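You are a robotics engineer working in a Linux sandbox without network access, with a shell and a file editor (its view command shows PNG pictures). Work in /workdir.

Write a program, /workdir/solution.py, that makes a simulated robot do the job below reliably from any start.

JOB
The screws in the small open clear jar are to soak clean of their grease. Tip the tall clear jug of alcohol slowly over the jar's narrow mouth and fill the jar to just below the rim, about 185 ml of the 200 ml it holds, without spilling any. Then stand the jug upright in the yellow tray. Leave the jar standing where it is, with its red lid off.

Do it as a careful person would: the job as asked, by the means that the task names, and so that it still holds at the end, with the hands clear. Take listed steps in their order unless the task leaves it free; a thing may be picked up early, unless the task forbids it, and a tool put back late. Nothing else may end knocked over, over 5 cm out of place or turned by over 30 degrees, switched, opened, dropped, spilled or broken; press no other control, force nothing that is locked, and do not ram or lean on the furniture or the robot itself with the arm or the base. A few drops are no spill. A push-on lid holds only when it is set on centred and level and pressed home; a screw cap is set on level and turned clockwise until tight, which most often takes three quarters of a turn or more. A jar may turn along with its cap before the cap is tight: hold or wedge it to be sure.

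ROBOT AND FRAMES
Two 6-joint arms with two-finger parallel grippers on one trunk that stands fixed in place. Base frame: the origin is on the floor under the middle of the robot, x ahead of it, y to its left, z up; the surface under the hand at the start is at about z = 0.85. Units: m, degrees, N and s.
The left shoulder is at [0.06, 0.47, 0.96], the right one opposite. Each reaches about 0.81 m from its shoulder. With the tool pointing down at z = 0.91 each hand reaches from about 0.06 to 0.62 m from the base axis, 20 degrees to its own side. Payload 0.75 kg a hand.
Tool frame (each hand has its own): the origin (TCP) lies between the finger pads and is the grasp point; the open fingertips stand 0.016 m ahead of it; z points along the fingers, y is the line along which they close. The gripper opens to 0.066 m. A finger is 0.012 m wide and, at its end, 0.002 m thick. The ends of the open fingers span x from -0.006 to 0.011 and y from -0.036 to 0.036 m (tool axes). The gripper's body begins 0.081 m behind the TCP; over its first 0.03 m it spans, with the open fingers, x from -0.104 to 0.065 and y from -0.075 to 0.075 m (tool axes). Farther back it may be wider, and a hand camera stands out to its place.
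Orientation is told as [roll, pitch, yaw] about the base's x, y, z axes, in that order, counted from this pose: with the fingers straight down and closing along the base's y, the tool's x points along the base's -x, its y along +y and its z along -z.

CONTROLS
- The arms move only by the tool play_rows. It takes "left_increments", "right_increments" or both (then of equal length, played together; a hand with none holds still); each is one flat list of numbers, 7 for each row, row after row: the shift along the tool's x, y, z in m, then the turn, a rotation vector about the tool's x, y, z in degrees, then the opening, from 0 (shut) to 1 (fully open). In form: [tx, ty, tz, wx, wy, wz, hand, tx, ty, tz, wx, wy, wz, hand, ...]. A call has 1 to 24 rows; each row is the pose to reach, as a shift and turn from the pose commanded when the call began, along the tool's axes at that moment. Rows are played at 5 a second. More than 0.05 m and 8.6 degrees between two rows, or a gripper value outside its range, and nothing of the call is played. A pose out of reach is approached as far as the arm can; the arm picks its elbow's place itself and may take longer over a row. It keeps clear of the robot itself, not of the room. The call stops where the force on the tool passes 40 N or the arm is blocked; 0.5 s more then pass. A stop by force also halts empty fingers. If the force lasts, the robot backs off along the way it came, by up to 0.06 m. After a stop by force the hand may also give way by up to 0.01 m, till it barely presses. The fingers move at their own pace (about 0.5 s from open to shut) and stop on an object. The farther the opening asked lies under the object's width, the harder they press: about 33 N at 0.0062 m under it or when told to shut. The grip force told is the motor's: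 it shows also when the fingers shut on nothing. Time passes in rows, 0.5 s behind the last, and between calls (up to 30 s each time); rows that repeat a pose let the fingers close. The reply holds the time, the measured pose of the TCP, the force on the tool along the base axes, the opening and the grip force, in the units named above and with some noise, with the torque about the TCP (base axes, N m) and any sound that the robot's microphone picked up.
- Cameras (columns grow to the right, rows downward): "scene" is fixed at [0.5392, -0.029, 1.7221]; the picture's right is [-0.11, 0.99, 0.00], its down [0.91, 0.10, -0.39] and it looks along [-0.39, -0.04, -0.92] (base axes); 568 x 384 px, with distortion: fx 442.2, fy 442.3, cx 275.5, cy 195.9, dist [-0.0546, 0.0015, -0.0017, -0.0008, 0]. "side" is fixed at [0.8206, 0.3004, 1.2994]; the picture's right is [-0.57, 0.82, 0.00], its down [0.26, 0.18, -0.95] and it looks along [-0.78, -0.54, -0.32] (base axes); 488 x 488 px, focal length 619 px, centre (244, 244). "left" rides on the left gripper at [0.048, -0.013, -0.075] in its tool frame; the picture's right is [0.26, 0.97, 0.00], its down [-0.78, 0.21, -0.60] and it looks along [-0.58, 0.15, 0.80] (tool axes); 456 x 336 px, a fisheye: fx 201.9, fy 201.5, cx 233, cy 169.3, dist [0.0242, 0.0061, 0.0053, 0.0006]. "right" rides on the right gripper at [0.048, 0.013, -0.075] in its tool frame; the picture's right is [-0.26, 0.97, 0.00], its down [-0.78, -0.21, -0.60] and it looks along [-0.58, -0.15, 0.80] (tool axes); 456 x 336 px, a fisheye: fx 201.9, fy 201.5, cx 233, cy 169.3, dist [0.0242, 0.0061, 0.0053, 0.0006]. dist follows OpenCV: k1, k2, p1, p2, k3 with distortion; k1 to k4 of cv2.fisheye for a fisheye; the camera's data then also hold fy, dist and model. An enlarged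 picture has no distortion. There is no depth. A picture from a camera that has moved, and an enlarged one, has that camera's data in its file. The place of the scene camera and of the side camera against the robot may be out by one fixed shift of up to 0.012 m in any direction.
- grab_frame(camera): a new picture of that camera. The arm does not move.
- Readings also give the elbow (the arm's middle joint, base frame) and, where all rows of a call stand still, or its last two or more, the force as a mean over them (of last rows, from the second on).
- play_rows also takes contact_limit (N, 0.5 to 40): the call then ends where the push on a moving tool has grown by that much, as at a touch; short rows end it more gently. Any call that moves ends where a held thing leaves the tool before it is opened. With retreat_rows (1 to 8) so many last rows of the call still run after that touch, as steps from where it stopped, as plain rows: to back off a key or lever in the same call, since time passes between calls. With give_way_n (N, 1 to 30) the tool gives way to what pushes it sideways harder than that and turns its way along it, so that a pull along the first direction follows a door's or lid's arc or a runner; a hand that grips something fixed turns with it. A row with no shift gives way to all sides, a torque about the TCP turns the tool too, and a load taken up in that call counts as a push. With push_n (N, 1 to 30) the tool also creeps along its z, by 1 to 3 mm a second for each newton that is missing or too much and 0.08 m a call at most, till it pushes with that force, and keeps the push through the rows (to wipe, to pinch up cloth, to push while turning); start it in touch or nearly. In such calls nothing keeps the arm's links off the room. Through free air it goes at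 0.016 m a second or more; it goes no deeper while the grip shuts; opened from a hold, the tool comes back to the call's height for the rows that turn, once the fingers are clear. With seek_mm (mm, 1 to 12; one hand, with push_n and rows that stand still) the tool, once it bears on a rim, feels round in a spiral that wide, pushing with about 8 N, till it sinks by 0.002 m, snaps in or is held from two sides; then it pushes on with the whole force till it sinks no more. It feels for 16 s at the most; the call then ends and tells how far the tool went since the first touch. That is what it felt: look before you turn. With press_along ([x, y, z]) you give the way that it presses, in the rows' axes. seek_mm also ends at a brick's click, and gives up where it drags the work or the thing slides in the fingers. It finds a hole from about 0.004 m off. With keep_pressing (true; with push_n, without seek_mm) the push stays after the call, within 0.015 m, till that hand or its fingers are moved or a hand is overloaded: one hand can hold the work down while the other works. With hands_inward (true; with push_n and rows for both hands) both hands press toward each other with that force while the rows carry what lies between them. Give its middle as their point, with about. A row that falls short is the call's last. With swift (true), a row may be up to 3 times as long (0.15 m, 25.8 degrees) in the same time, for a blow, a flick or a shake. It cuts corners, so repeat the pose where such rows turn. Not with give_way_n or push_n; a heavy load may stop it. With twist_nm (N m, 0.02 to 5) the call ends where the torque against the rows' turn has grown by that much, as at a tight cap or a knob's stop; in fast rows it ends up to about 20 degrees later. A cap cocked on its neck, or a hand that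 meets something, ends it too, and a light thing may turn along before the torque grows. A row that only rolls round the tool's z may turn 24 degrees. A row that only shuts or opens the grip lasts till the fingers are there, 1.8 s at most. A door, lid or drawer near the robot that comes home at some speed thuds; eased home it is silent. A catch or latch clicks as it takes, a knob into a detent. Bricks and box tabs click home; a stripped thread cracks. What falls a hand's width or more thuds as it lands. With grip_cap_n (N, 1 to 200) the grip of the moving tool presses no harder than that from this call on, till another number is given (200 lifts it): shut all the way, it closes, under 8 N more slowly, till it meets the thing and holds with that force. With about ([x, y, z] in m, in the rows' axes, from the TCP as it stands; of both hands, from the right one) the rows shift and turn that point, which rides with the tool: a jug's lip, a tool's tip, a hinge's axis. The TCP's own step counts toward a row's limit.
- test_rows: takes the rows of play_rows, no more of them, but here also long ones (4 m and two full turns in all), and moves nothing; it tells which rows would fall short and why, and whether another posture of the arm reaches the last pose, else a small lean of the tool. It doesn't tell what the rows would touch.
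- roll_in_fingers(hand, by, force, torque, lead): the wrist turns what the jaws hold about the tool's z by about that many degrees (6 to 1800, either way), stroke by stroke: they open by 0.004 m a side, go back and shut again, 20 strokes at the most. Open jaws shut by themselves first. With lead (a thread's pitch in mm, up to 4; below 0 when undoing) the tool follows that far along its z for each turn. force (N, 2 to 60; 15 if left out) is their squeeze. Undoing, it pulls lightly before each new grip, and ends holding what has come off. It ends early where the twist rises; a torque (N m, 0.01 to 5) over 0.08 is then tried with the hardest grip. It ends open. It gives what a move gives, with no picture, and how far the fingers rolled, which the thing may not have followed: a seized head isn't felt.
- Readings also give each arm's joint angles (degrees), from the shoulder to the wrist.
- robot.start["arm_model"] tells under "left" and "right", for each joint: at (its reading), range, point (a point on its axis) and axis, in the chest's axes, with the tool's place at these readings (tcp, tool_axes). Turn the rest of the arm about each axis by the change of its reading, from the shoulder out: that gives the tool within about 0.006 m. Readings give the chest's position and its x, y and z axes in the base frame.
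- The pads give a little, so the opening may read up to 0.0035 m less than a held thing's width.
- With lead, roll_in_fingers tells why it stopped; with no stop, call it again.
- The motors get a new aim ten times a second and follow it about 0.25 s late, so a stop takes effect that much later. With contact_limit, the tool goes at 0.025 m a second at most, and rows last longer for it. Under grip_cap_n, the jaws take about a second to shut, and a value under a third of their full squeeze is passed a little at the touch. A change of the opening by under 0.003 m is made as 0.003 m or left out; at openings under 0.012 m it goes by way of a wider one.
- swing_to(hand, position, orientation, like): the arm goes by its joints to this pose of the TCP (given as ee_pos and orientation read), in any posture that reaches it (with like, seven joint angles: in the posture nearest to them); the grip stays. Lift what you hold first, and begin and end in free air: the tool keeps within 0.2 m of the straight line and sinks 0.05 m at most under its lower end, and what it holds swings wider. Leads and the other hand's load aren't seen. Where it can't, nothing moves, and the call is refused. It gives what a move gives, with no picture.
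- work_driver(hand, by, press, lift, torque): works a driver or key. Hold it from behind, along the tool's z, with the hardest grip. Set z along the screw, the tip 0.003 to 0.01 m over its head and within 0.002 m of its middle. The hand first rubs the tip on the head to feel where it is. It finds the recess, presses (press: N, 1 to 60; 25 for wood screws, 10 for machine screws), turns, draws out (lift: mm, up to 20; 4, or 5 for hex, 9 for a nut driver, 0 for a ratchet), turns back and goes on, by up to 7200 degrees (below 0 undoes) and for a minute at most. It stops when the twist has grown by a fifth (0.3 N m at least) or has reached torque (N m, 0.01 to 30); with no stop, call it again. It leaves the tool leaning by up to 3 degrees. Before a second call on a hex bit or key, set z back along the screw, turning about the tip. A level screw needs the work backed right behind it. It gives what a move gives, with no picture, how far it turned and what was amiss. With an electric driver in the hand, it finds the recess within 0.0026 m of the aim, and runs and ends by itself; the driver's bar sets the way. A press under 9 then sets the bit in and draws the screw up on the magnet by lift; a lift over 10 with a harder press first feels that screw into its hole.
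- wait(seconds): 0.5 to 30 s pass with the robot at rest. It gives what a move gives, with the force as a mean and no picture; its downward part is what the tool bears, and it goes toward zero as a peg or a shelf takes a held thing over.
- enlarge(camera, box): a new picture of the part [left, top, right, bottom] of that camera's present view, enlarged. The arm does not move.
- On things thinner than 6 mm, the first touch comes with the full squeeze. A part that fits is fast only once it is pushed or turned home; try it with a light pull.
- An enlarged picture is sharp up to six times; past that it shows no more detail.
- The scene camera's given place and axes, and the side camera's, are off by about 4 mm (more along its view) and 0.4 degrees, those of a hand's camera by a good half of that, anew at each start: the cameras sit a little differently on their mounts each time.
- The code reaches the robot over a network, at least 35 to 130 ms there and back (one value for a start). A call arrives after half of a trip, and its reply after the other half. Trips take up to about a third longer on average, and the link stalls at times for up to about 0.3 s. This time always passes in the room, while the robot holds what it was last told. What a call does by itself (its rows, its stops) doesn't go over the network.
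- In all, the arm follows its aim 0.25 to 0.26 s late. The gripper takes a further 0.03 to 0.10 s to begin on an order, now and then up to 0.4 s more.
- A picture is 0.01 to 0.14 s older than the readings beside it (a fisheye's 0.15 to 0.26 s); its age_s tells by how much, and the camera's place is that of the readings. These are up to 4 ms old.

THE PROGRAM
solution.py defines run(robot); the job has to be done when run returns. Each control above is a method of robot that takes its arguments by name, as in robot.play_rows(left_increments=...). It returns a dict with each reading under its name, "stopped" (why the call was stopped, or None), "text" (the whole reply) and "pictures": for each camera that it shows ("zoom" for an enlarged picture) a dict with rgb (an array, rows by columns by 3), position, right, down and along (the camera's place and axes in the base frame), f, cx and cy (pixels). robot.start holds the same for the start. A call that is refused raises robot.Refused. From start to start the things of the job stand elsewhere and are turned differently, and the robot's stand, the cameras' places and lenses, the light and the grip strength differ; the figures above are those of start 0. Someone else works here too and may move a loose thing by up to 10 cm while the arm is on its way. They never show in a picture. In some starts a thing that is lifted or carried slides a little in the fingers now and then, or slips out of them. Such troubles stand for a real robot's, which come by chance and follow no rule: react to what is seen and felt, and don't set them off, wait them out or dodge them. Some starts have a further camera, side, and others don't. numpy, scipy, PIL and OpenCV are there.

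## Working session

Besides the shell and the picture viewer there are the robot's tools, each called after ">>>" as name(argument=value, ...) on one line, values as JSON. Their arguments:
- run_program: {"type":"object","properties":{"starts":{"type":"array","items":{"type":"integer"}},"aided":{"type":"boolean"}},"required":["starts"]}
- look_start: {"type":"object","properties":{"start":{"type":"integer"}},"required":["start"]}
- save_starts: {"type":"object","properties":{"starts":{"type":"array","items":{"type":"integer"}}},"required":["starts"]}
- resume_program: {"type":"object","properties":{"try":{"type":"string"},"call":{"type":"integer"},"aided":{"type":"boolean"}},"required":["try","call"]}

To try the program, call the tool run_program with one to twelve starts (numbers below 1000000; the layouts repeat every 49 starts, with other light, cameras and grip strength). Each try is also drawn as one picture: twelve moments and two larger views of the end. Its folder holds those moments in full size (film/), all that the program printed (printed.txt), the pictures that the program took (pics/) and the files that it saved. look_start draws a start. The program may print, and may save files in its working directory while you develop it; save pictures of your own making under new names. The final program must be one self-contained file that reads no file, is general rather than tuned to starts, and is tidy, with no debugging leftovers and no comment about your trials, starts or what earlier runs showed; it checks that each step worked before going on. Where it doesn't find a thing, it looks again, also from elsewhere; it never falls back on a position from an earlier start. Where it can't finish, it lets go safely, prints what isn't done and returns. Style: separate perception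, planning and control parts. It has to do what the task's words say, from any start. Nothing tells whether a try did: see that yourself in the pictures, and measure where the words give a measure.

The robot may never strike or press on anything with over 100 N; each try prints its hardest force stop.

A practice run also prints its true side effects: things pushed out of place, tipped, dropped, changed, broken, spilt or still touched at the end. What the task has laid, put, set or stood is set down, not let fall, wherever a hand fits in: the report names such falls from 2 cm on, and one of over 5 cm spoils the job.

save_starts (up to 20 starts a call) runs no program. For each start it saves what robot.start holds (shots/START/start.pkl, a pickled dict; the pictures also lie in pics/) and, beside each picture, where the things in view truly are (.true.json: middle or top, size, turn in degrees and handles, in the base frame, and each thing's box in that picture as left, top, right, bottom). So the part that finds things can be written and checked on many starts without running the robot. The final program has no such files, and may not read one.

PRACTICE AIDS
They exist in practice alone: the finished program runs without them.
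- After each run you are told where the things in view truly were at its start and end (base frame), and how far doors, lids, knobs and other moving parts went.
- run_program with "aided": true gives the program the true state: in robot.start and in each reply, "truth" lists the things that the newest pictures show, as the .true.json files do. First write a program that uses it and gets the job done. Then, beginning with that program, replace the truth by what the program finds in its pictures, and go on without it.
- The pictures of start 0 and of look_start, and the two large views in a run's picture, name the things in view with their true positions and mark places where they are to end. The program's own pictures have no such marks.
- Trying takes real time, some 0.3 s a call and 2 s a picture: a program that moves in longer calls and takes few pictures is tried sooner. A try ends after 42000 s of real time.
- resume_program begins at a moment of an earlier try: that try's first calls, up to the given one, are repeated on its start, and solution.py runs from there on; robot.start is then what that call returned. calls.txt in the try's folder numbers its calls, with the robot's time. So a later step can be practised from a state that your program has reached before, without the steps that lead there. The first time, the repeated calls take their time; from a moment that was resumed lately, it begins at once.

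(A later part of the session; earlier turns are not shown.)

```bash
cd /workdir; ls; ls src exp my tools runs | head -150; wc -l src/*; cat tools/build.sh
```

```text
exp
my
old
pics
runs
shots
solution.py
src
start0
tools
exp:
base.py
dev.py
dev2.py
e1.py
e2.py
e3.py
e4.py
sweep1.py

my:
a.png
levels.pkl
lv.py
lv2.py
lv3.py
m1.png
m2.png
t1.py
t10.py
t11.py
t12.py
t2.py
t3.py
t4.py
t5.py
t6.py
t7.py
t8.py
t9.py
u1.py
u2.py
u3.py
u4.py
u5.py
v1.py
v2.py
v3.py
v4.py
v5.py
w1.py
w2.py
w3.py
w4.py
w5.py
w6.py
w7.py
wet.py
wet2.py

runs:
003_start6
004_start0
005_start0
006_start0
006_start49
007_start15
007_start19
007_start27
007_start31
007_start6
007_start9
008_start0
008_start2
008_start3
008_start4
009_start0
009_start12
009_start2
009_start20
009_start25
009_start3
009_start4
009_start9
010_start102
010_start151
010_start200
010_start249
010_start298
010_start347
010_start396
010_start4
010_start445
010_start494
010_start53
010_start543

src:
a_geometry.py
b_fit.py
c_bench.py
d_liquid.py
e_kinematics.py
f_plan.py
g_arm.py
h_survey.py
i_carry.py
j_pour.py
k_job.py

tools:
build.sh
lib.py
list.py
mont.py
pic.py
runs.py
tile.py
zooms.py
  140 src/a_geometry.py
  253 src/b_fit.py
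  115 src/c_bench.py
   92 src/d_liquid.py
   96 src/e_kinematics.py
  375 src/f_plan.py
  115 src/g_arm.py
   65 src/h_survey.py
  188 src/i_carry.py
  203 src/j_pour.py
   86 src/k_job.py
 1728 total
#!/bin/bash
# usage: build.sh [extra files]
cd /workdir; python - "$@" <<'P'
import sys,glob
parts=[open(f).read().strip('\n') for f in sorted(glob.glob('src/*.py'))+sys.argv[1:]]
open('solution.py','w').write('\n\n\n'.join(parts)+'\n')
compile(open('solution.py').read(),'solution.py','exec')
P
```

```bash
cd /workdir; cat src/a_*.py src/b_*.py
```

```text
"""Fill the screw jar with alcohol from the jug, then stand the jug in the yellow tray.

The jug is too wide for the gripper, so one hand pinches its wall at the rim and pours over the opposite side,
while the other hand's camera watches the lip and the level in the jar. Lengths are in metres, angles in degrees
unless noted, and poses are 4 x 4 matrices in the base frame.
"""
import time

import cv2
import numpy as np
from scipy.spatial.transform import Rotation

# ================================================================ the things

TABLE_Z = 0.85
JUG_HEIGHT, JUG_RIM_R, JUG_FOOT_R, JUG_WALL = 0.120, 0.042, 0.037, 0.002
JUG_TAPER = (JUG_RIM_R - JUG_FOOT_R) / JUG_HEIGHT
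JAR_HEIGHT, JAR_BODY_R, JAR_NECK_R = 0.0825, 0.033, 0.025
RING_HEIGHT, RING_R = 0.067, 0.0265
RING_TO_MOUTH = JAR_HEIGHT - RING_HEIGHT
TRAY_HALF, TRAY_HEIGHT, TRAY_FLOOR = np.array([0.10, 0.07]), 0.030, 0.003

# ================================================================ geometry

UP = np.array([0.0, 0.0, 1.0])


def norm(v):
    return np.linalg.norm(v, axis=-1)


def dot(a, b):
    return (a * b).sum(-1)


def unit(v):
    v = np.asarray(v, float)
    return v / (norm(v)[..., None] + 1e-12)


def heading(degrees):
    a = np.radians(degrees)
    return np.stack([np.cos(a), np.sin(a), np.zeros_like(a)], -1)


def azimuth(v):
    return np.degrees(np.arctan2(v[..., 1], v[..., 0]))


def wrapped(degrees):
    return (degrees + 180) % 360 - 180


def angle_between(a, b):
    return np.degrees(np.arccos(np.clip(dot(unit(a), unit(b)), -1, 1)))


def turn(axis, degrees):
    vectors = unit(axis) * np.radians(degrees)[..., None]
    return Rotation.from_rotvec(vectors.reshape(-1, 3)).as_matrix().reshape(vectors.shape + (3,))


def turn_onto(a, b):
    """The least rotation that takes direction a to direction b."""
    return turn(np.cross(a, b), angle_between(a, b))


def pose(R, p):
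    p = np.asarray(p, float)
    T = np.zeros(np.broadcast_shapes(R.shape[:-2], p.shape[:-1]) + (4, 4))
    T[..., :3, :3], T[..., :3, 3], T[..., 3, 3] = R, p, 1
    return T


def standing(centre, axis=UP):
    return pose(turn_onto(UP, axis), centre)


def origin(T):
    return T[..., :3, 3]


def axis_of(T):
    return T[..., :3, 2]


def shifted(T, d):
    return pose(T[..., :3, :3], origin(T) + d)


def inverse(T):
    return np.linalg.inv(T)


def apply(T, points):
    """One point or a list of points, carried by one pose or by many."""
    points = np.asarray(points, float)
    moved = np.atleast_2d(points) @ np.swapaxes(T[..., :3, :3], -1, -2) + origin(T)[..., None, :]
    return moved[..., 0, :] if points.ndim == 1 else moved


def blend(A, B, s):
    """Poses at the fractions s of the straight way from A to B."""
    s = np.asarray(s)[:, None]
    w = Rotation.from_matrix(A[:3, :3].T @ B[:3, :3]).as_rotvec()
    return pose(A[:3, :3] @ Rotation.from_rotvec(w * s).as_matrix(), (1 - s) * origin(A) + s * origin(B))


def eased(count):
    """Fractions of a way that starts and ends gently, one a step."""
    return 0.5 - 0.5 * np.cos(np.pi * np.arange(1, count + 1) / count)


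def separation(A, B):
    """Distance and angle between poses."""
    cosine = ((A[..., :3, :3] * B[..., :3, :3]).sum((-1, -2)) - 1) / 2
    return norm(origin(A) - origin(B)), np.degrees(np.arccos(np.clip(cosine, -1, 1)))


def spokes(axis, count, first=(1.0, 0.1, 0.0)):
    """Unit vectors evenly spaced round an axis."""
    a = unit(first - dot(first, axis) * axis)
    t = np.linspace(0, 2 * np.pi, count, endpoint=False)[:, None]
    return np.cos(t) * a + np.sin(t) * np.cross(axis, a)


def mesh(*ranges):
    """All combinations of values from several ranges, one a row."""
    return np.stack(np.meshgrid(*ranges, indexing="ij"), -1).reshape(-1, len(ranges))


def cylinder_points(levels, count=12):
    """Points on circles round the z axis, given as (height, radius)."""
    return np.concatenate([z * UP + r * spokes(UP, count) for z, r in levels])


JUG_POINTS = cylinder_points([(0, JUG_RIM_R), (-JUG_HEIGHT, JUG_FOOT_R)], 16)
JAR_POINTS = cylinder_points([(RING_TO_MOUTH, JAR_NECK_R), (0, 0.028), (-0.017, JAR_BODY_R), (-0.04, JAR_BODY_R),
                              (-RING_HEIGHT, JAR_BODY_R)])


# ================================================================ perception: pictures and outline fits

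class View:
    """One picture with its camera model."""

    def __init__(self, picture):
        self.rgb = np.asarray(picture["rgb"], np.float32)
        self.height, self.width = self.rgb.shape[:2]
        self.position = np.asarray(picture["position"], float)
        self.axes = unit(np.array([picture["right"], picture["down"], picture["along"]], float))
        self.f = np.array([picture["f"], picture.get("fy") or picture["f"]], float)
        self.centre = np.array([picture["cx"], picture["cy"]], float)
        self.dist = picture.get("dist")
        self.fisheye = picture.get("model") == "fisheye"

    def project(self, points):
        c = (np.asarray(points, float) - self.position) @ self.axes.T
        xy, z = c[..., :2], c[..., 2:]
        if self.fisheye:
            r = norm(xy)[..., None] + 1e-12
            a = np.arctan2(r, z)
            k, a2 = self.dist, a * a
            xy = xy / r * a * (1 + a2 * (k[0] + a2 * (k[1] + a2 * (k[2] + a2 * k[3]))))
        else:
            xy = xy / np.maximum(z, 1e-4)
            if self.dist is not None:
                k1, k2, p1, p2, k3 = self.dist
                x, y = np.moveaxis(np.clip(xy, -1.5, 1.5), -1, 0)
                r2 = x * x + y * y
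                g = 1 + r2 * (k1 + r2 * (k2 + r2 * k3))
                xy = np.stack([x * g + 2 * p1 * x * y + p2 * (r2 + 2 * x * x),
                               y * g + p1 * (r2 + 2 * y * y) + 2 * p2 * x * y], -1)
        return xy * self.f + self.centre

    def pose(self):
        return pose(Rotation.from_matrix(self.axes.T).as_matrix(), self.position)

    def doubt(self):
        """How far off a thing's distance and lean (radians) may seem: more so from a hand than from a fixed place."""
        return (0.02, 0.08) if self.fisheye else (0.0, 0.005)

    def at_height(self, point, z):
        """Where the line of sight through a point meets a height."""
        return self.position + (point - self.position) * (z - self.position[2]) / (point[2] - self.position[2])

    def pixels_per_metre(self, point):
        return float(self.f[0] / norm(point - self.position))

    def inside(self, uv, margin=1.0):
        return ((uv > margin) & (uv < np.array([self.width, self.height]) - margin)).all(-1)

    def box_around(self, point, reach):
        """The square of pixels that covers this much to each side of a point, kept inside the picture."""
        half = int(np.clip(reach * self.pixels_per_metre(point), 16, self.height // 2 - 1))
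        u, v = np.clip(self.project(point), half, np.array([self.width, self.height]) - half).astype(int)
        return [int(u - half), int(v - half), int(u + half), int(v + half)]

    def channels(self, blur):
        return np.moveaxis(cv2.GaussianBlur(self.rgb, (0, 0), blur), -1, 0)

    def redness(self):
        r, g, b = self.channels(0.6)
        return np.clip((r - g - np.maximum(g - b, 0)) / (r + g + b + 30), 0, 1)

    def tints(self):
        """How yellow and how blue each pixel is, whatever its brightness."""
        r, g, b = self.channels(0.8) + 8
        return np.dstack([(2 * g - r - b) / (r + g + b), np.log(b / r)])

    def lit(self):
        """1 where the picture shows something other than the black robot or the lens's dark border."""
        brightest = cv2.GaussianBlur(self.rgb.max(-1), (0, 0), 1.0)
        return (brightest > 0.3 * np.percentile(brightest[::4, ::4], 85)).astype(np.float32)


def sample(image, uv):
    """Image values at continuous pixel positions of any shape; zero outside."""
    flat = np.clip(uv.reshape(-1, 2) - 0.5, -9, 9999).astype(np.float32)
    count, width = len(flat), 1024
    flat = np.concatenate([flat, np.zeros((-count % width, 2), np.float32)]).reshape(-1, width, 2)
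    values = cv2.remap(image, flat, None, cv2.INTER_LINEAR)
    return values.reshape((-1,) + image.shape[2:])[:count].reshape(uv.shape[:-1] + image.shape[2:])


def trace(view, points, tangents):
    """Pixel positions and unit normals of a space curve."""
    uv = view.project(points)
    t = unit(view.project(points + 1e-4 * tangents) - uv)
    return uv, np.stack([t[..., 1], -t[..., 0]], -1)


def fit_outline(view, guess, curves, evidence, widths, doubt):
    """Pulls a thing's outline onto the picture; returns its pose and the evidence at each point of the outline.

    curves(pose) gives points and tangents, evidence(uv, normals) a number from 0 to 1 for each place. widths are
    the capture ranges in pixels, coarse to fine; doubt is that about the guess's place, lean and spin (radians).
    """
    def beside(uv, normals, offsets):
        return evidence(uv[:, None] + normals[:, None] * offsets[:, None], normals[:, None])

    x, T = np.zeros(6), guess
    prior = 1 / np.repeat(doubt, [3, 2, 1]) ** 2
    for width in np.repeat(widths, 4):
        points, tangents = curves(T)
        uv, normals = trace(view, points, tangents)
        offsets = np.linspace(-2.5, 2.5, 21) * width
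        pull = beside(uv, normals, offsets) ** 2 * np.exp(-0.5 * (offsets / width) ** 2)
        miss = (pull * offsets).sum(1) / (pull.sum(1) + 1e-9)
        weight = pull.max(1) / (0.5 * width + 0.5) ** 2
        slope = dot(view.project(points[:, None] + 1e-4 * np.eye(3)) - uv[:, None], normals[:, None]) / 1e-4
        J = np.hstack([slope, np.cross(points - origin(T), slope)])
        x += np.linalg.solve(J.T * weight @ J + np.diag(prior), 1.3 * J.T @ (weight * miss) - prior * x)
        T = pose(cv2.Rodrigues(x[3:])[0] @ guess[:3, :3], origin(guess) + x[:3])
    return T, beside(*trace(view, *curves(T)), np.array([-0.7, 0, 0.7]) * widths[-1]).max(1)


def placed_scores(view, placed, tangents, evidence):
    """The mean evidence for each of many placings of one curve."""
    return np.concatenate([evidence(*trace(view, part, tangents)).mean(1)
                           for part in np.array_split(placed, 1 + len(placed) // 2000)])


def distinct_best(scores, places, count, apart):
    """Indices of the highest scores whose places lie apart."""
    scores, found = scores.ravel().copy(), []
    for _ in range(count):
        found.append(int(scores.argmax()))
        scores[norm(places - places[found[-1]]) <= apart] = -np.inf
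    return found


def sight_grid(view, point, across, along, step):
    """Shifts of a point, finely spaced across the line of sight and coarsely along it."""
    sight = unit(point - view.position)
    s = np.arange(-int(across / step), int(across / step) + 1) * step
    grid = mesh(s, s, np.arange(-int(along / step / 4), int(along / step / 4) + 1) * step * 4)
    return grid[norm(grid[:, :2]) <= across] @ np.array([*spokes(sight, 4, view.axes[0])[:2], sight])


# ================================================================ perception: the jar, by the red ring on its neck

def ring_curve(ring):
    s = spokes(axis_of(ring), 72)
    return origin(ring) + RING_R * s, np.cross(axis_of(ring), s)


def ring_evidence(view, scale, blur=0.0):
    """By how much a thin line is redder than both its sides."""
    red = cv2.GaussianBlur(view.redness(), (0, 0), max(blur, 0.1))
    half = max(0.0035 * scale, 2.0) + blur

    def evidence(uv, normals):
        sides = np.maximum(sample(red, uv + half * normals), sample(red, uv - half * normals))
        return np.tanh(np.maximum(sample(red, uv) - sides, 0) / 0.08)
    return evidence


def fit_ring(view, guess, across=0.0, along=0.0, lean=0.003):
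    """The ring's pose near a guess, and the share of the ring that is seen."""
    if across:
        step = max(0.002, across / 22)
        scale = view.pixels_per_metre(origin(guess))
        points, tangents = ring_curve(guess)
        shifts = sight_grid(view, origin(guess), across, along, step)
        scores = placed_scores(view, points[::2] + shifts[:, None], tangents[::2],
                               ring_evidence(view, scale, 0.4 * step * scale))
        guess = shifted(guess, shifts[scores.argmax()])
    scale = view.pixels_per_metre(origin(guess))
    widths = np.maximum(np.array([0.003, 0.002, 0.0015]) * scale, 1.0)
    ring, seen = fit_outline(view, guess, ring_curve, ring_evidence(view, scale), widths,
                             (max(along, 0.01), lean, lean))
    return ring, float((seen > 0.4).mean())


# ================================================================ perception: the jug, by its outline

def jug_curves(view, jug):
    """The jug's rim (both edges, or its silhouette from the side), its two sides and the near edge of its foot.

    Each curve runs so that its normal in the picture points away from the jug's wall.
    """
    eye, centre, axis = view.position, origin(jug), axis_of(jug)
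    above = (eye - centre) @ axis
    out = unit(eye - centre - above * axis)
    side = np.cross(axis, out)
    graze = np.arccos(np.clip((JUG_RIM_R + above * JUG_TAPER) / ((eye - centre) @ out + 1e-9), -1, 0.98))
    if view.fisheye or above > 0.45 * norm(eye - centre):
        s = spokes(axis, 48, out)
        points = [centre + JUG_RIM_R * s, centre + (JUG_RIM_R - JUG_WALL) * s]
        tangents = [np.cross(s, axis), np.cross(axis, s)]
    else:
        a = np.linspace(-1.1, 1.1, 32)[:, None]
        s = np.sin(a) * side - np.copysign(np.cos(a), above) * out
        points, tangents = [centre + JUG_RIM_R * s], [np.cross(s, axis) * np.copysign(1, above)]
    depth = np.linspace(0.04, 0.96, 18)[:, None] * JUG_HEIGHT
    for sign in (1, -1):
        n = np.cos(graze) * out + sign * np.sin(graze) * side
        points.append(centre - depth * axis + (JUG_RIM_R - depth * JUG_TAPER) * n)
        tangents.append(np.tile(-sign * (axis + JUG_TAPER * n), (len(depth), 1)))
    a = np.linspace(-0.85, 0.85, 16)[:, None] * graze
    n = np.cos(a) * out + np.sin(a) * side
    points.append(centre - (JUG_HEIGHT - 0.001) * axis + JUG_FOOT_R * n)
    tangents.append(np.cross(n, axis))
    return np.concatenate(points), np.concatenate(tangents)


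def jug_evidence(view, blur=0.7):
    """Colour steps across a curve, where the side towards the jug's wall is not the black robot."""
    image = np.log(cv2.GaussianBlur(view.rgb, (0, 0), blur) + 20)
    tint = image - 0.6 * image.mean(-1, keepdims=True)
    lit = view.lit()

    def step(uv, way):
        return norm(sample(tint, uv + blur * way) - sample(tint, uv - blur * way))

    def evidence(uv, normals):
        edge = np.maximum(step(uv, normals) - step(uv, normals[..., ::-1] * [1, -1]), 0)
        return edge / (edge + 0.04) * sample(lit, uv - 1.5 * normals) * view.inside(uv, 2)
    return evidence


def refine_jug(view, guesses, doubt=(0.006, 0.08, 0.08)):
    """The best of the fits from several guesses, and the share of the outline that it finds."""
    evidence = jug_evidence(view)
    widths = np.maximum(np.array([0.002, 0.001, 0.0005]) * view.pixels_per_metre(origin(guesses[0])), 0.8)
    fits = [fit_outline(view, guess, lambda T: jug_curves(view, T), evidence, widths, doubt)
            for guess in guesses]
    jug, seen = max(fits, key=lambda fit: fit[1].mean())
    return jug, float(seen.mean())


def fit_jug(view, guess, across=0.01, along=0.01, lean=0.1):
    """The jug's pose (origin in the middle of its rim) within some distance of a guess, and the fit's quality."""
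    step = max(0.0015, across / 16)
    coarse = jug_evidence(view, max(0.7, 0.5 * step * view.pixels_per_metre(origin(guess))))
    points, tangents = jug_curves(view, guess)
    shifts = sight_grid(view, origin(guess), across, along, step)
    scores = placed_scores(view, points[::2] + shifts[:, None], tangents[::2], coarse)
    return refine_jug(view, shifted(guess, shifts[distinct_best(scores, shifts, 4, 0.005)]),
                      (max(along, 0.01), lean, lean))


def search_held_jug(view, jug, pinch):
    """The held jug after it may have turned about the pinch or slid along its own axis."""
    angles = np.linspace(-9, 9, 7)
    moves = mesh(angles, angles, angles[::2], np.arange(0, 37, 4.0))
    turns = Rotation.from_rotvec(moves[:, :3] @ jug[:3, :3].T, degrees=True).as_matrix()
    changes = pose(turns, pinch - turns @ pinch - turns @ axis_of(jug) * moves[:, 3:] / 1000)
    points, tangents = jug_curves(view, jug)
    scores = placed_scores(view, apply(changes, points[::2]), tangents[::2], jug_evidence(view, 2.0))
    return refine_jug(view, [jug, *(changes[distinct_best(scores, moves, 5, 6.1)] @ jug)])
```

```bash
cd /workdir; cat src/c_*.py src/d_*.py src/e_*.py
```

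```text
# ================================================================ perception: the bench as a whole

CELL = 0.0025
BENCH_X, BENCH_Y = np.arange(0.12, 0.72, CELL), np.arange(-0.62, 0.62, CELL)
BENCH_SHAPE = (len(BENCH_X), len(BENCH_Y))
BENCH_CELLS = mesh(BENCH_X, BENCH_Y, [0.0])


def from_above(view, image, z):
    """An image laid out on the level plane at height z over the bench."""
    return sample(image, view.project(BENCH_CELLS + z * UP).reshape(BENCH_SHAPE + (2,)))


def disc(radius, hole=-1.0):
    s = np.arange(-round(radius / CELL), round(radius / CELL) + 1) * CELL
    r = np.hypot(*np.meshgrid(s, s))
    return ((r <= radius) & (r >= hole)).astype(np.float32)


def mean_under(image, kernel):
    return cv2.filter2D(image, -1, kernel / np.abs(kernel).sum(), borderType=cv2.BORDER_CONSTANT)


def best_cells(scores, z, count):
    return BENCH_CELLS[distinct_best(scores, BENCH_CELLS, count, 0.05)] + z * UP


def tints_against_wood(view):
    """The picture's tints, less those of the bench top, which is what most of the bench shows."""
    tints = view.tints()
    top = (from_above(view, view.lit(), TABLE_Z) > 0.99) & (BENCH_X[:, None] > 0.27)
    return tints - np.median(from_above(view, tints, TABLE_Z)[top], 0) if top.any() else tints


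def jar_candidates(view):
    """Places where the picture shows something like a thin red ring at the jar's height."""
    z = TABLE_Z + RING_HEIGHT
    thin = cv2.morphologyEx(from_above(view, view.redness(), z), cv2.MORPH_TOPHAT, np.uint8(disc(0.006)))
    return best_cells(mean_under(np.tanh(thin / 0.06), disc(RING_R + 0.002, RING_R - 0.002)), z, 3)


def jug_candidates(view):
    """Places of the jug's rim where the picture shows a light grey patch as wide as its liquid."""
    yellow, blue = np.moveaxis(tints_against_wood(view), -1, 0)
    brightness = view.rgb.mean(-1)
    light = np.clip(4 * brightness / np.percentile(brightness, 75) - 1.8, 0, 1)
    grey = np.exp(-((blue - 0.8) / 0.45) ** 2 - (yellow / 0.12) ** 2) * light
    return best_cells(mean_under(from_above(view, np.float32(grey), TABLE_Z + 0.045), disc(0.034)),
                      TABLE_Z + JUG_HEIGHT, 5)


def tray_curves(eye, tray):
    """The tray's four sides: at the rim, or at the foot where a side faces the eye. Normals point outwards."""
    points, tangents = [], []
    for out in heading(np.arange(0.0, 360, 90)):
        along = np.cross(out, UP)
        reach, length = np.abs(out[:2]) @ TRAY_HALF, np.abs(along[:2]) @ TRAY_HALF - 0.015
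        facing = apply(inverse(tray), eye) @ out > reach + 0.02
        middle = (reach - 0.003) * out - TRAY_HEIGHT * UP if facing else reach * out
        points.append(middle + np.linspace(-length, length, 20)[:, None] * along)
        tangents.append(np.tile(along, (20, 1)))
    return apply(tray, np.concatenate(points)), np.concatenate(tangents) @ tray[:3, :3].T


def yellowness(view):
    """1 where the picture is as yellow as the tray, -1 where it is not, 0 where the robot is in the way."""
    return np.float32(np.tanh((tints_against_wood(view)[..., 0] - 0.07) / 0.04)) * view.lit()


def find_tray(view):
    """The tray's pose (origin in the middle of its rim), and the share of its outline that is seen."""
    yellow, z = yellowness(view), TABLE_Z + TRAY_HEIGHT
    layout = np.ascontiguousarray(from_above(view, yellow, z - 0.005)[::2, ::2])
    cells = BENCH_CELLS.reshape(BENCH_SHAPE + (3,))[::2, ::2] + z * UP
    s = np.arange(-28, 29) * 2 * CELL
    lit, fits = view.lit(), []

    def evidence(uv, normals):
        inner, outer = uv - 1.5 * normals, uv + 1.5 * normals
        step = np.maximum(sample(yellow, inner), 0) - np.maximum(sample(yellow, outer), 0)
        return np.clip(step, 0, 1) * (0.3 + 0.7 * sample(lit, outer)) * view.inside(uv, 3)

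    for yaw in np.arange(0.0, 180, 6):
        beyond = (np.abs(mesh(s, s, [0.0]) @ turn(UP, yaw))[:, :2] - TRAY_HALF).max(1).reshape(len(s), len(s))
        scores = mean_under(layout, np.float32(2.0 * (beyond < 0) - 1.0 * (beyond < 0.015)))
        centre = cells.reshape(-1, 3)[scores.argmax()]
        widths = np.maximum(np.array([0.006, 0.003, 0.002]) * view.pixels_per_metre(centre), 1.0)
        fits.append(fit_outline(view, pose(turn(UP, yaw), centre), lambda T: tray_curves(view.position, T), evidence,
                                widths, (0.004, 0.01, 0.05)))
    tray, seen = max(fits, key=lambda fit: fit[1].mean())
    return tray, float((seen > 0.25).mean())


def newly_yellow(before, now):
    """The area of the bench that has turned yellow between two pictures of a fixed camera."""
    old, new = (np.uint8(from_above(view, yellowness(view), TABLE_Z + 0.02) > 0.5) for view in (before, now))
    return float((new > cv2.dilate(old, np.uint8(disc(0.008)))).sum() * CELL ** 2)


class Clutter:
    """How far each place on the bench lies from anything but bare bench top, the jug and the jar aside."""

    def __init__(self, view, jug, jar):
        yellow, blue = np.moveaxis(tints_against_wood(view), -1, 0)
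        bare = np.float32((np.abs(yellow) < 0.075) & (np.abs(blue) < 0.5)) * view.lit()
        for outline in (apply(standing(jug), 1.1 * JUG_POINTS), apply(standing(jar), 1.1 * JAR_POINTS)):
            cv2.fillConvexPoly(bare, cv2.convexHull(np.int32(view.project(outline))), 1.0)
        bare = cv2.medianBlur(np.uint8(from_above(view, bare, TABLE_Z + 0.01) > 0.5), 7)
        self.distance = cv2.distanceTransform(np.pad(bare, 1), cv2.DIST_L2, 5)[1:-1, 1:-1] * CELL

    def room(self, points):
        cells = (points[..., :2] - [BENCH_X[0], BENCH_Y[0]]) / CELL + 0.5
        return sample(self.distance, cells[..., ::-1])


# ================================================================ perception: the liquid

JUG_DEPTH = 0.116
JUG_ML_PER_M3 = 1.06e6


def jug_bore(depth):
    """The jug's inner radius at a depth below its rim."""
    return JUG_RIM_R - JUG_WALL - JUG_TAPER * depth


def jug_volume(depth):
    """Millilitres in the upright jug when the surface lies at this depth below the rim."""
    a, b = jug_bore(depth), jug_bore(JUG_DEPTH)
    return JUG_ML_PER_M3 * np.pi * (JUG_DEPTH - depth) * (a * a + a * b + b * b) / 3


def jug_holds(tilt):
    """Millilitres that the jug holds below its lip at a tilt."""
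    depth = (np.arange(100) + 0.5) / 100 * JUG_DEPTH
    r = jug_bore(depth)
    a = np.clip((jug_bore(0) - depth / np.tan(np.radians(np.asarray(tilt))[..., None])) / r, -1, 1)
    return JUG_ML_PER_M3 * JUG_DEPTH * (r * r * (np.arccos(a) - a * np.sqrt(1 - a * a))).mean(-1)


TILTS = np.arange(87.0, 20.0, -1.0)
HELD_AT_TILTS = jug_holds(TILTS)


def tilt_holding(volume):
    """The tilt at which this much liquid just reaches the lip."""
    return float(np.interp(volume, HELD_AT_TILTS, TILTS))


def jug_surface(view, jug):
    """The depth of the liquid's surface below the standing jug's rim, and how clearly its edge shows."""
    depths = np.arange(0.025, 0.108, 0.0005)
    image = np.log(view.channels(0.8)[0] + 20)
    s = spokes(axis_of(jug), 90)
    points = origin(jug) - depths[:, None, None] * axis_of(jug) + jug_bore(depths)[:, None, None] * s
    uv, normals = trace(view, points, np.cross(s, axis_of(jug)))
    darker_inside = sample(image, uv + 1.2 * normals) - sample(image, uv - 1.2 * normals)
    scores = (np.tanh(darker_inside / 0.06) * sample(view.lit(), uv)).mean(1)
    return float(depths[scores.argmax()]), float(scores.max())



JAR_ML = 200.0
LEVEL_STEP = 0.0005
LEVELS = np.arange(0.004 - RING_HEIGHT, RING_TO_MOUTH + 1e-6, LEVEL_STEP)


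def jar_bore(level):
    """The jar's inner radius at a height above its ring."""
    return np.interp(level, [-0.018, -0.002], [JAR_BODY_R - 0.002, JAR_NECK_R - 0.002])


JAR_VOLUMES = JAR_ML * np.cumsum(jar_bore(LEVELS) ** 2) / np.sum(jar_bore(LEVELS) ** 2)


def unrest(views):
    """From 0 to 1, how much each pixel changes over pictures taken one after another from the same place."""
    frames = np.array([np.log(cv2.GaussianBlur(view.rgb, (0, 0), 1.2) + 20) for view in views])
    frames -= np.median(frames - frames[0], axis=(1, 2), keepdims=True)
    spread = norm(frames.std(0))
    slope = norm(norm(np.stack(np.gradient(frames.mean(0), axis=(0, 1)), -1)))
    change = (spread / (3 * np.median(spread) + 0.3 * slope)) ** 2
    return np.float32(change / (1 + change))


def jar_content(views, ring, expected, doubt):
    """Millilitres in the jar, and how clearly that shows, from quick pictures taken just after pouring.

    The liquid is as clear as the jar, but its surface still ripples while all else stands still.
    """
    view, up = views[0], axis_of(ring)
    moving, clear = unrest(views), np.float32(view.redness() < 0.25)
    away = unit(np.cross(up, np.cross(origin(ring) - view.position, up)))
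    heights = LEVELS[0] + np.arange(-16, len(LEVELS) + 16) * LEVEL_STEP
    window, scores = np.linspace(1, 0.2, 16), 0
    for side in (1, -1):
        wall = side * jar_bore(heights)[:, None, None] * (turn(up, np.linspace(-70, 70, 57)) @ away)
        uv = view.project(origin(ring) + heights[:, None, None] * up + wall)
        weights = sample(clear, uv)
        sums = [(sample(moving, uv) * weights).mean(1), weights.mean(1) + 1e-3]
        below, above = (np.divide(*(np.convolve(s, kernel, "valid") for s in sums))
                        for kernel in (np.append(np.zeros(17), window), np.append(window[::-1], np.zeros(17))))
        scores = scores + side * (below - above) / 2
    scores = cv2.GaussianBlur(scores, (0, 0), 2.5).ravel()
    best = (scores - 0.01 * ((JAR_VOLUMES - expected) / doubt) ** 2).argmax()
    return float(JAR_VOLUMES[best]), float(scores[best])

# ================================================================ planning: the arms

ROWS_PER_SECOND, ROWS_PER_CALL = 5, 24
PARK_JOINTS = np.radians([0, -20, 90, 0, 110, 0])
PLAN_EASE = 10.0
MACHINES_X = 0.71

# Balls (x, y, z, radius) in the tool frame that together enclose a hand, and the radius of a forearm.
HAND_BALLS = np.array([[0, 0.025, -0.005, 0.022], [0, -0.025, -0.005, 0.022], [0, 0.04, -0.05, 0.035],
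                       [0, -0.04, -0.05, 0.035], [0, 0.045, -0.105, 0.04], [0, -0.045, -0.105, 0.04],
                       [0.055, 0, -0.085, 0.025], [-0.06, 0, -0.11, 0.035], [-0.11, 0, -0.125, 0.05],
                       [0, 0, -0.16, 0.05]])
FOREARM_R = 0.05
ARM_RADII = np.append(HAND_BALLS[:, 3], [FOREARM_R] * 4)


class Linkage:
    """Closed-form kinematics of one arm, for one pose or many.

    The joints, in radians, are waist, shoulder, elbow, forearm roll, wrist bend and wrist twist.
    """

    def __init__(self, start, name):
        model = start["arm_model"][name]
        points = np.array(model["point"])
        self.name, self.side = name, 1 if name == "left" else -1
        self.shoulder = np.array(start["chest position"]) + points[1]
        self.upper, self.fore = norm(points[3] - points[1]), norm(points[5] - points[3])
        self.hand = norm(np.array(model["tcp"]) - points[5])
        self.camera = np.array([0.048, -0.013 * self.side, -0.075])

    def wrist(self, T):
        return origin(T) - self.hand * axis_of(T)

    def waist(self, T):
        return azimuth(self.wrist(T) - self.shoulder)

    @staticmethod
    def limbs(waist, shoulder, elbow):
        """The directions of the upper arm, the forearm and the elbow's axis."""
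        out = heading(np.degrees(waist))
        upper, fore = (np.sin(a)[..., None] * out + np.cos(a)[..., None] * UP for a in (shoulder, shoulder + elbow))
        return upper, fore, np.cross(UP, out)

    def joints(self, T):
        d = self.wrist(T) - self.shoulder
        waist = np.arctan2(d[..., 1], d[..., 0])
        elbow = np.arccos(np.clip((dot(d, d) - self.upper ** 2 - self.fore ** 2) / (2 * self.upper * self.fore), -1, 1))
        shoulder = np.arccos(unit(d)[..., 2]) - np.arctan2(self.fore * np.sin(elbow),
                                                           self.upper + self.fore * np.cos(elbow))
        _, fore, across = self.limbs(waist, shoulder, elbow)
        y, z = T[..., :3, 1], axis_of(T)
        hinge = unit(np.cross(fore, z))
        return np.stack([waist, shoulder, elbow, np.arctan2(dot(np.cross(across, hinge), fore), dot(across, hinge)),
                         np.arccos(np.clip(dot(fore, z), -1, 1)),
                         np.arctan2(dot(np.cross(hinge, y), z), dot(hinge, y))], -1)

    def tool(self, q):
        upper, fore, across = self.limbs(q[..., 0], q[..., 1], q[..., 2])
        roll, bend, twist = q[..., 3:4], q[..., 4:5], q[..., 5:6]
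        hinge = np.cos(roll) * across + np.sin(roll) * np.cross(fore, across)
        z = np.cos(bend) * fore + np.sin(bend) * np.cross(hinge, fore)
        y = np.cos(twist) * hinge + np.sin(twist) * np.cross(z, hinge)
        return pose(np.stack([np.cross(y, z), y, z], -1),
                    self.shoulder + self.upper * upper + self.fore * fore + self.hand * z)

    def balls(self, T):
        """The centres of the balls that enclose hand and forearm; their radii are ARM_RADII."""
        q = self.joints(T)
        fore = self.limbs(q[..., 0], q[..., 1], q[..., 2])[1]
        back = np.linspace(0, 0.8, 4)[:, None] * self.fore
        return np.concatenate([apply(T, HAND_BALLS[:, :3]), self.wrist(T)[..., None, :] - back * fore[..., None, :]], -2)

    def ease(self, T):
        """How far a pose stays inside the arm's reach and short of the machines, in degrees or units of 2 mm."""
        waist, shoulder, elbow, roll, bend, twist = np.moveaxis(np.degrees(self.joints(T)), -1, 0)
        slack = self.upper + self.fore - 0.005 - norm(self.wrist(T) - self.shoulder)
        front = (apply(T, HAND_BALLS[:, :3])[..., 0] + HAND_BALLS[:, 3]).max(-1)
        return np.min([500 * slack, 500 * (MACHINES_X + 0.02 - front), 150 - elbow, 2 * (69 - shoulder), shoulder + 50,
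                       124 - bend, bend - 8, 160 - abs(roll), 165 - abs(twist), 130 - abs(waist)], 0)

    def by_joints(self, A, B, count=40):
        """The way from one pose to another with all joints moving evenly."""
        return self.tool(np.linspace(self.joints(A), self.joints(B), count))

    def drawn_back(self, T, degrees):
        """A pose raised by swinging the wrist up about the shoulder, which needs no more reach."""
        d = self.wrist(T) - self.shoulder
        return shifted(T, turn(np.cross(d, UP), degrees) @ d - d)


def ball_gap(a, radii_a, b, radii_b):
    """The least gap between two sets of balls."""
    return (norm(a[..., :, None, :] - b[..., None, :, :]) - radii_a[:, None] - radii_b).min((-1, -2))
```

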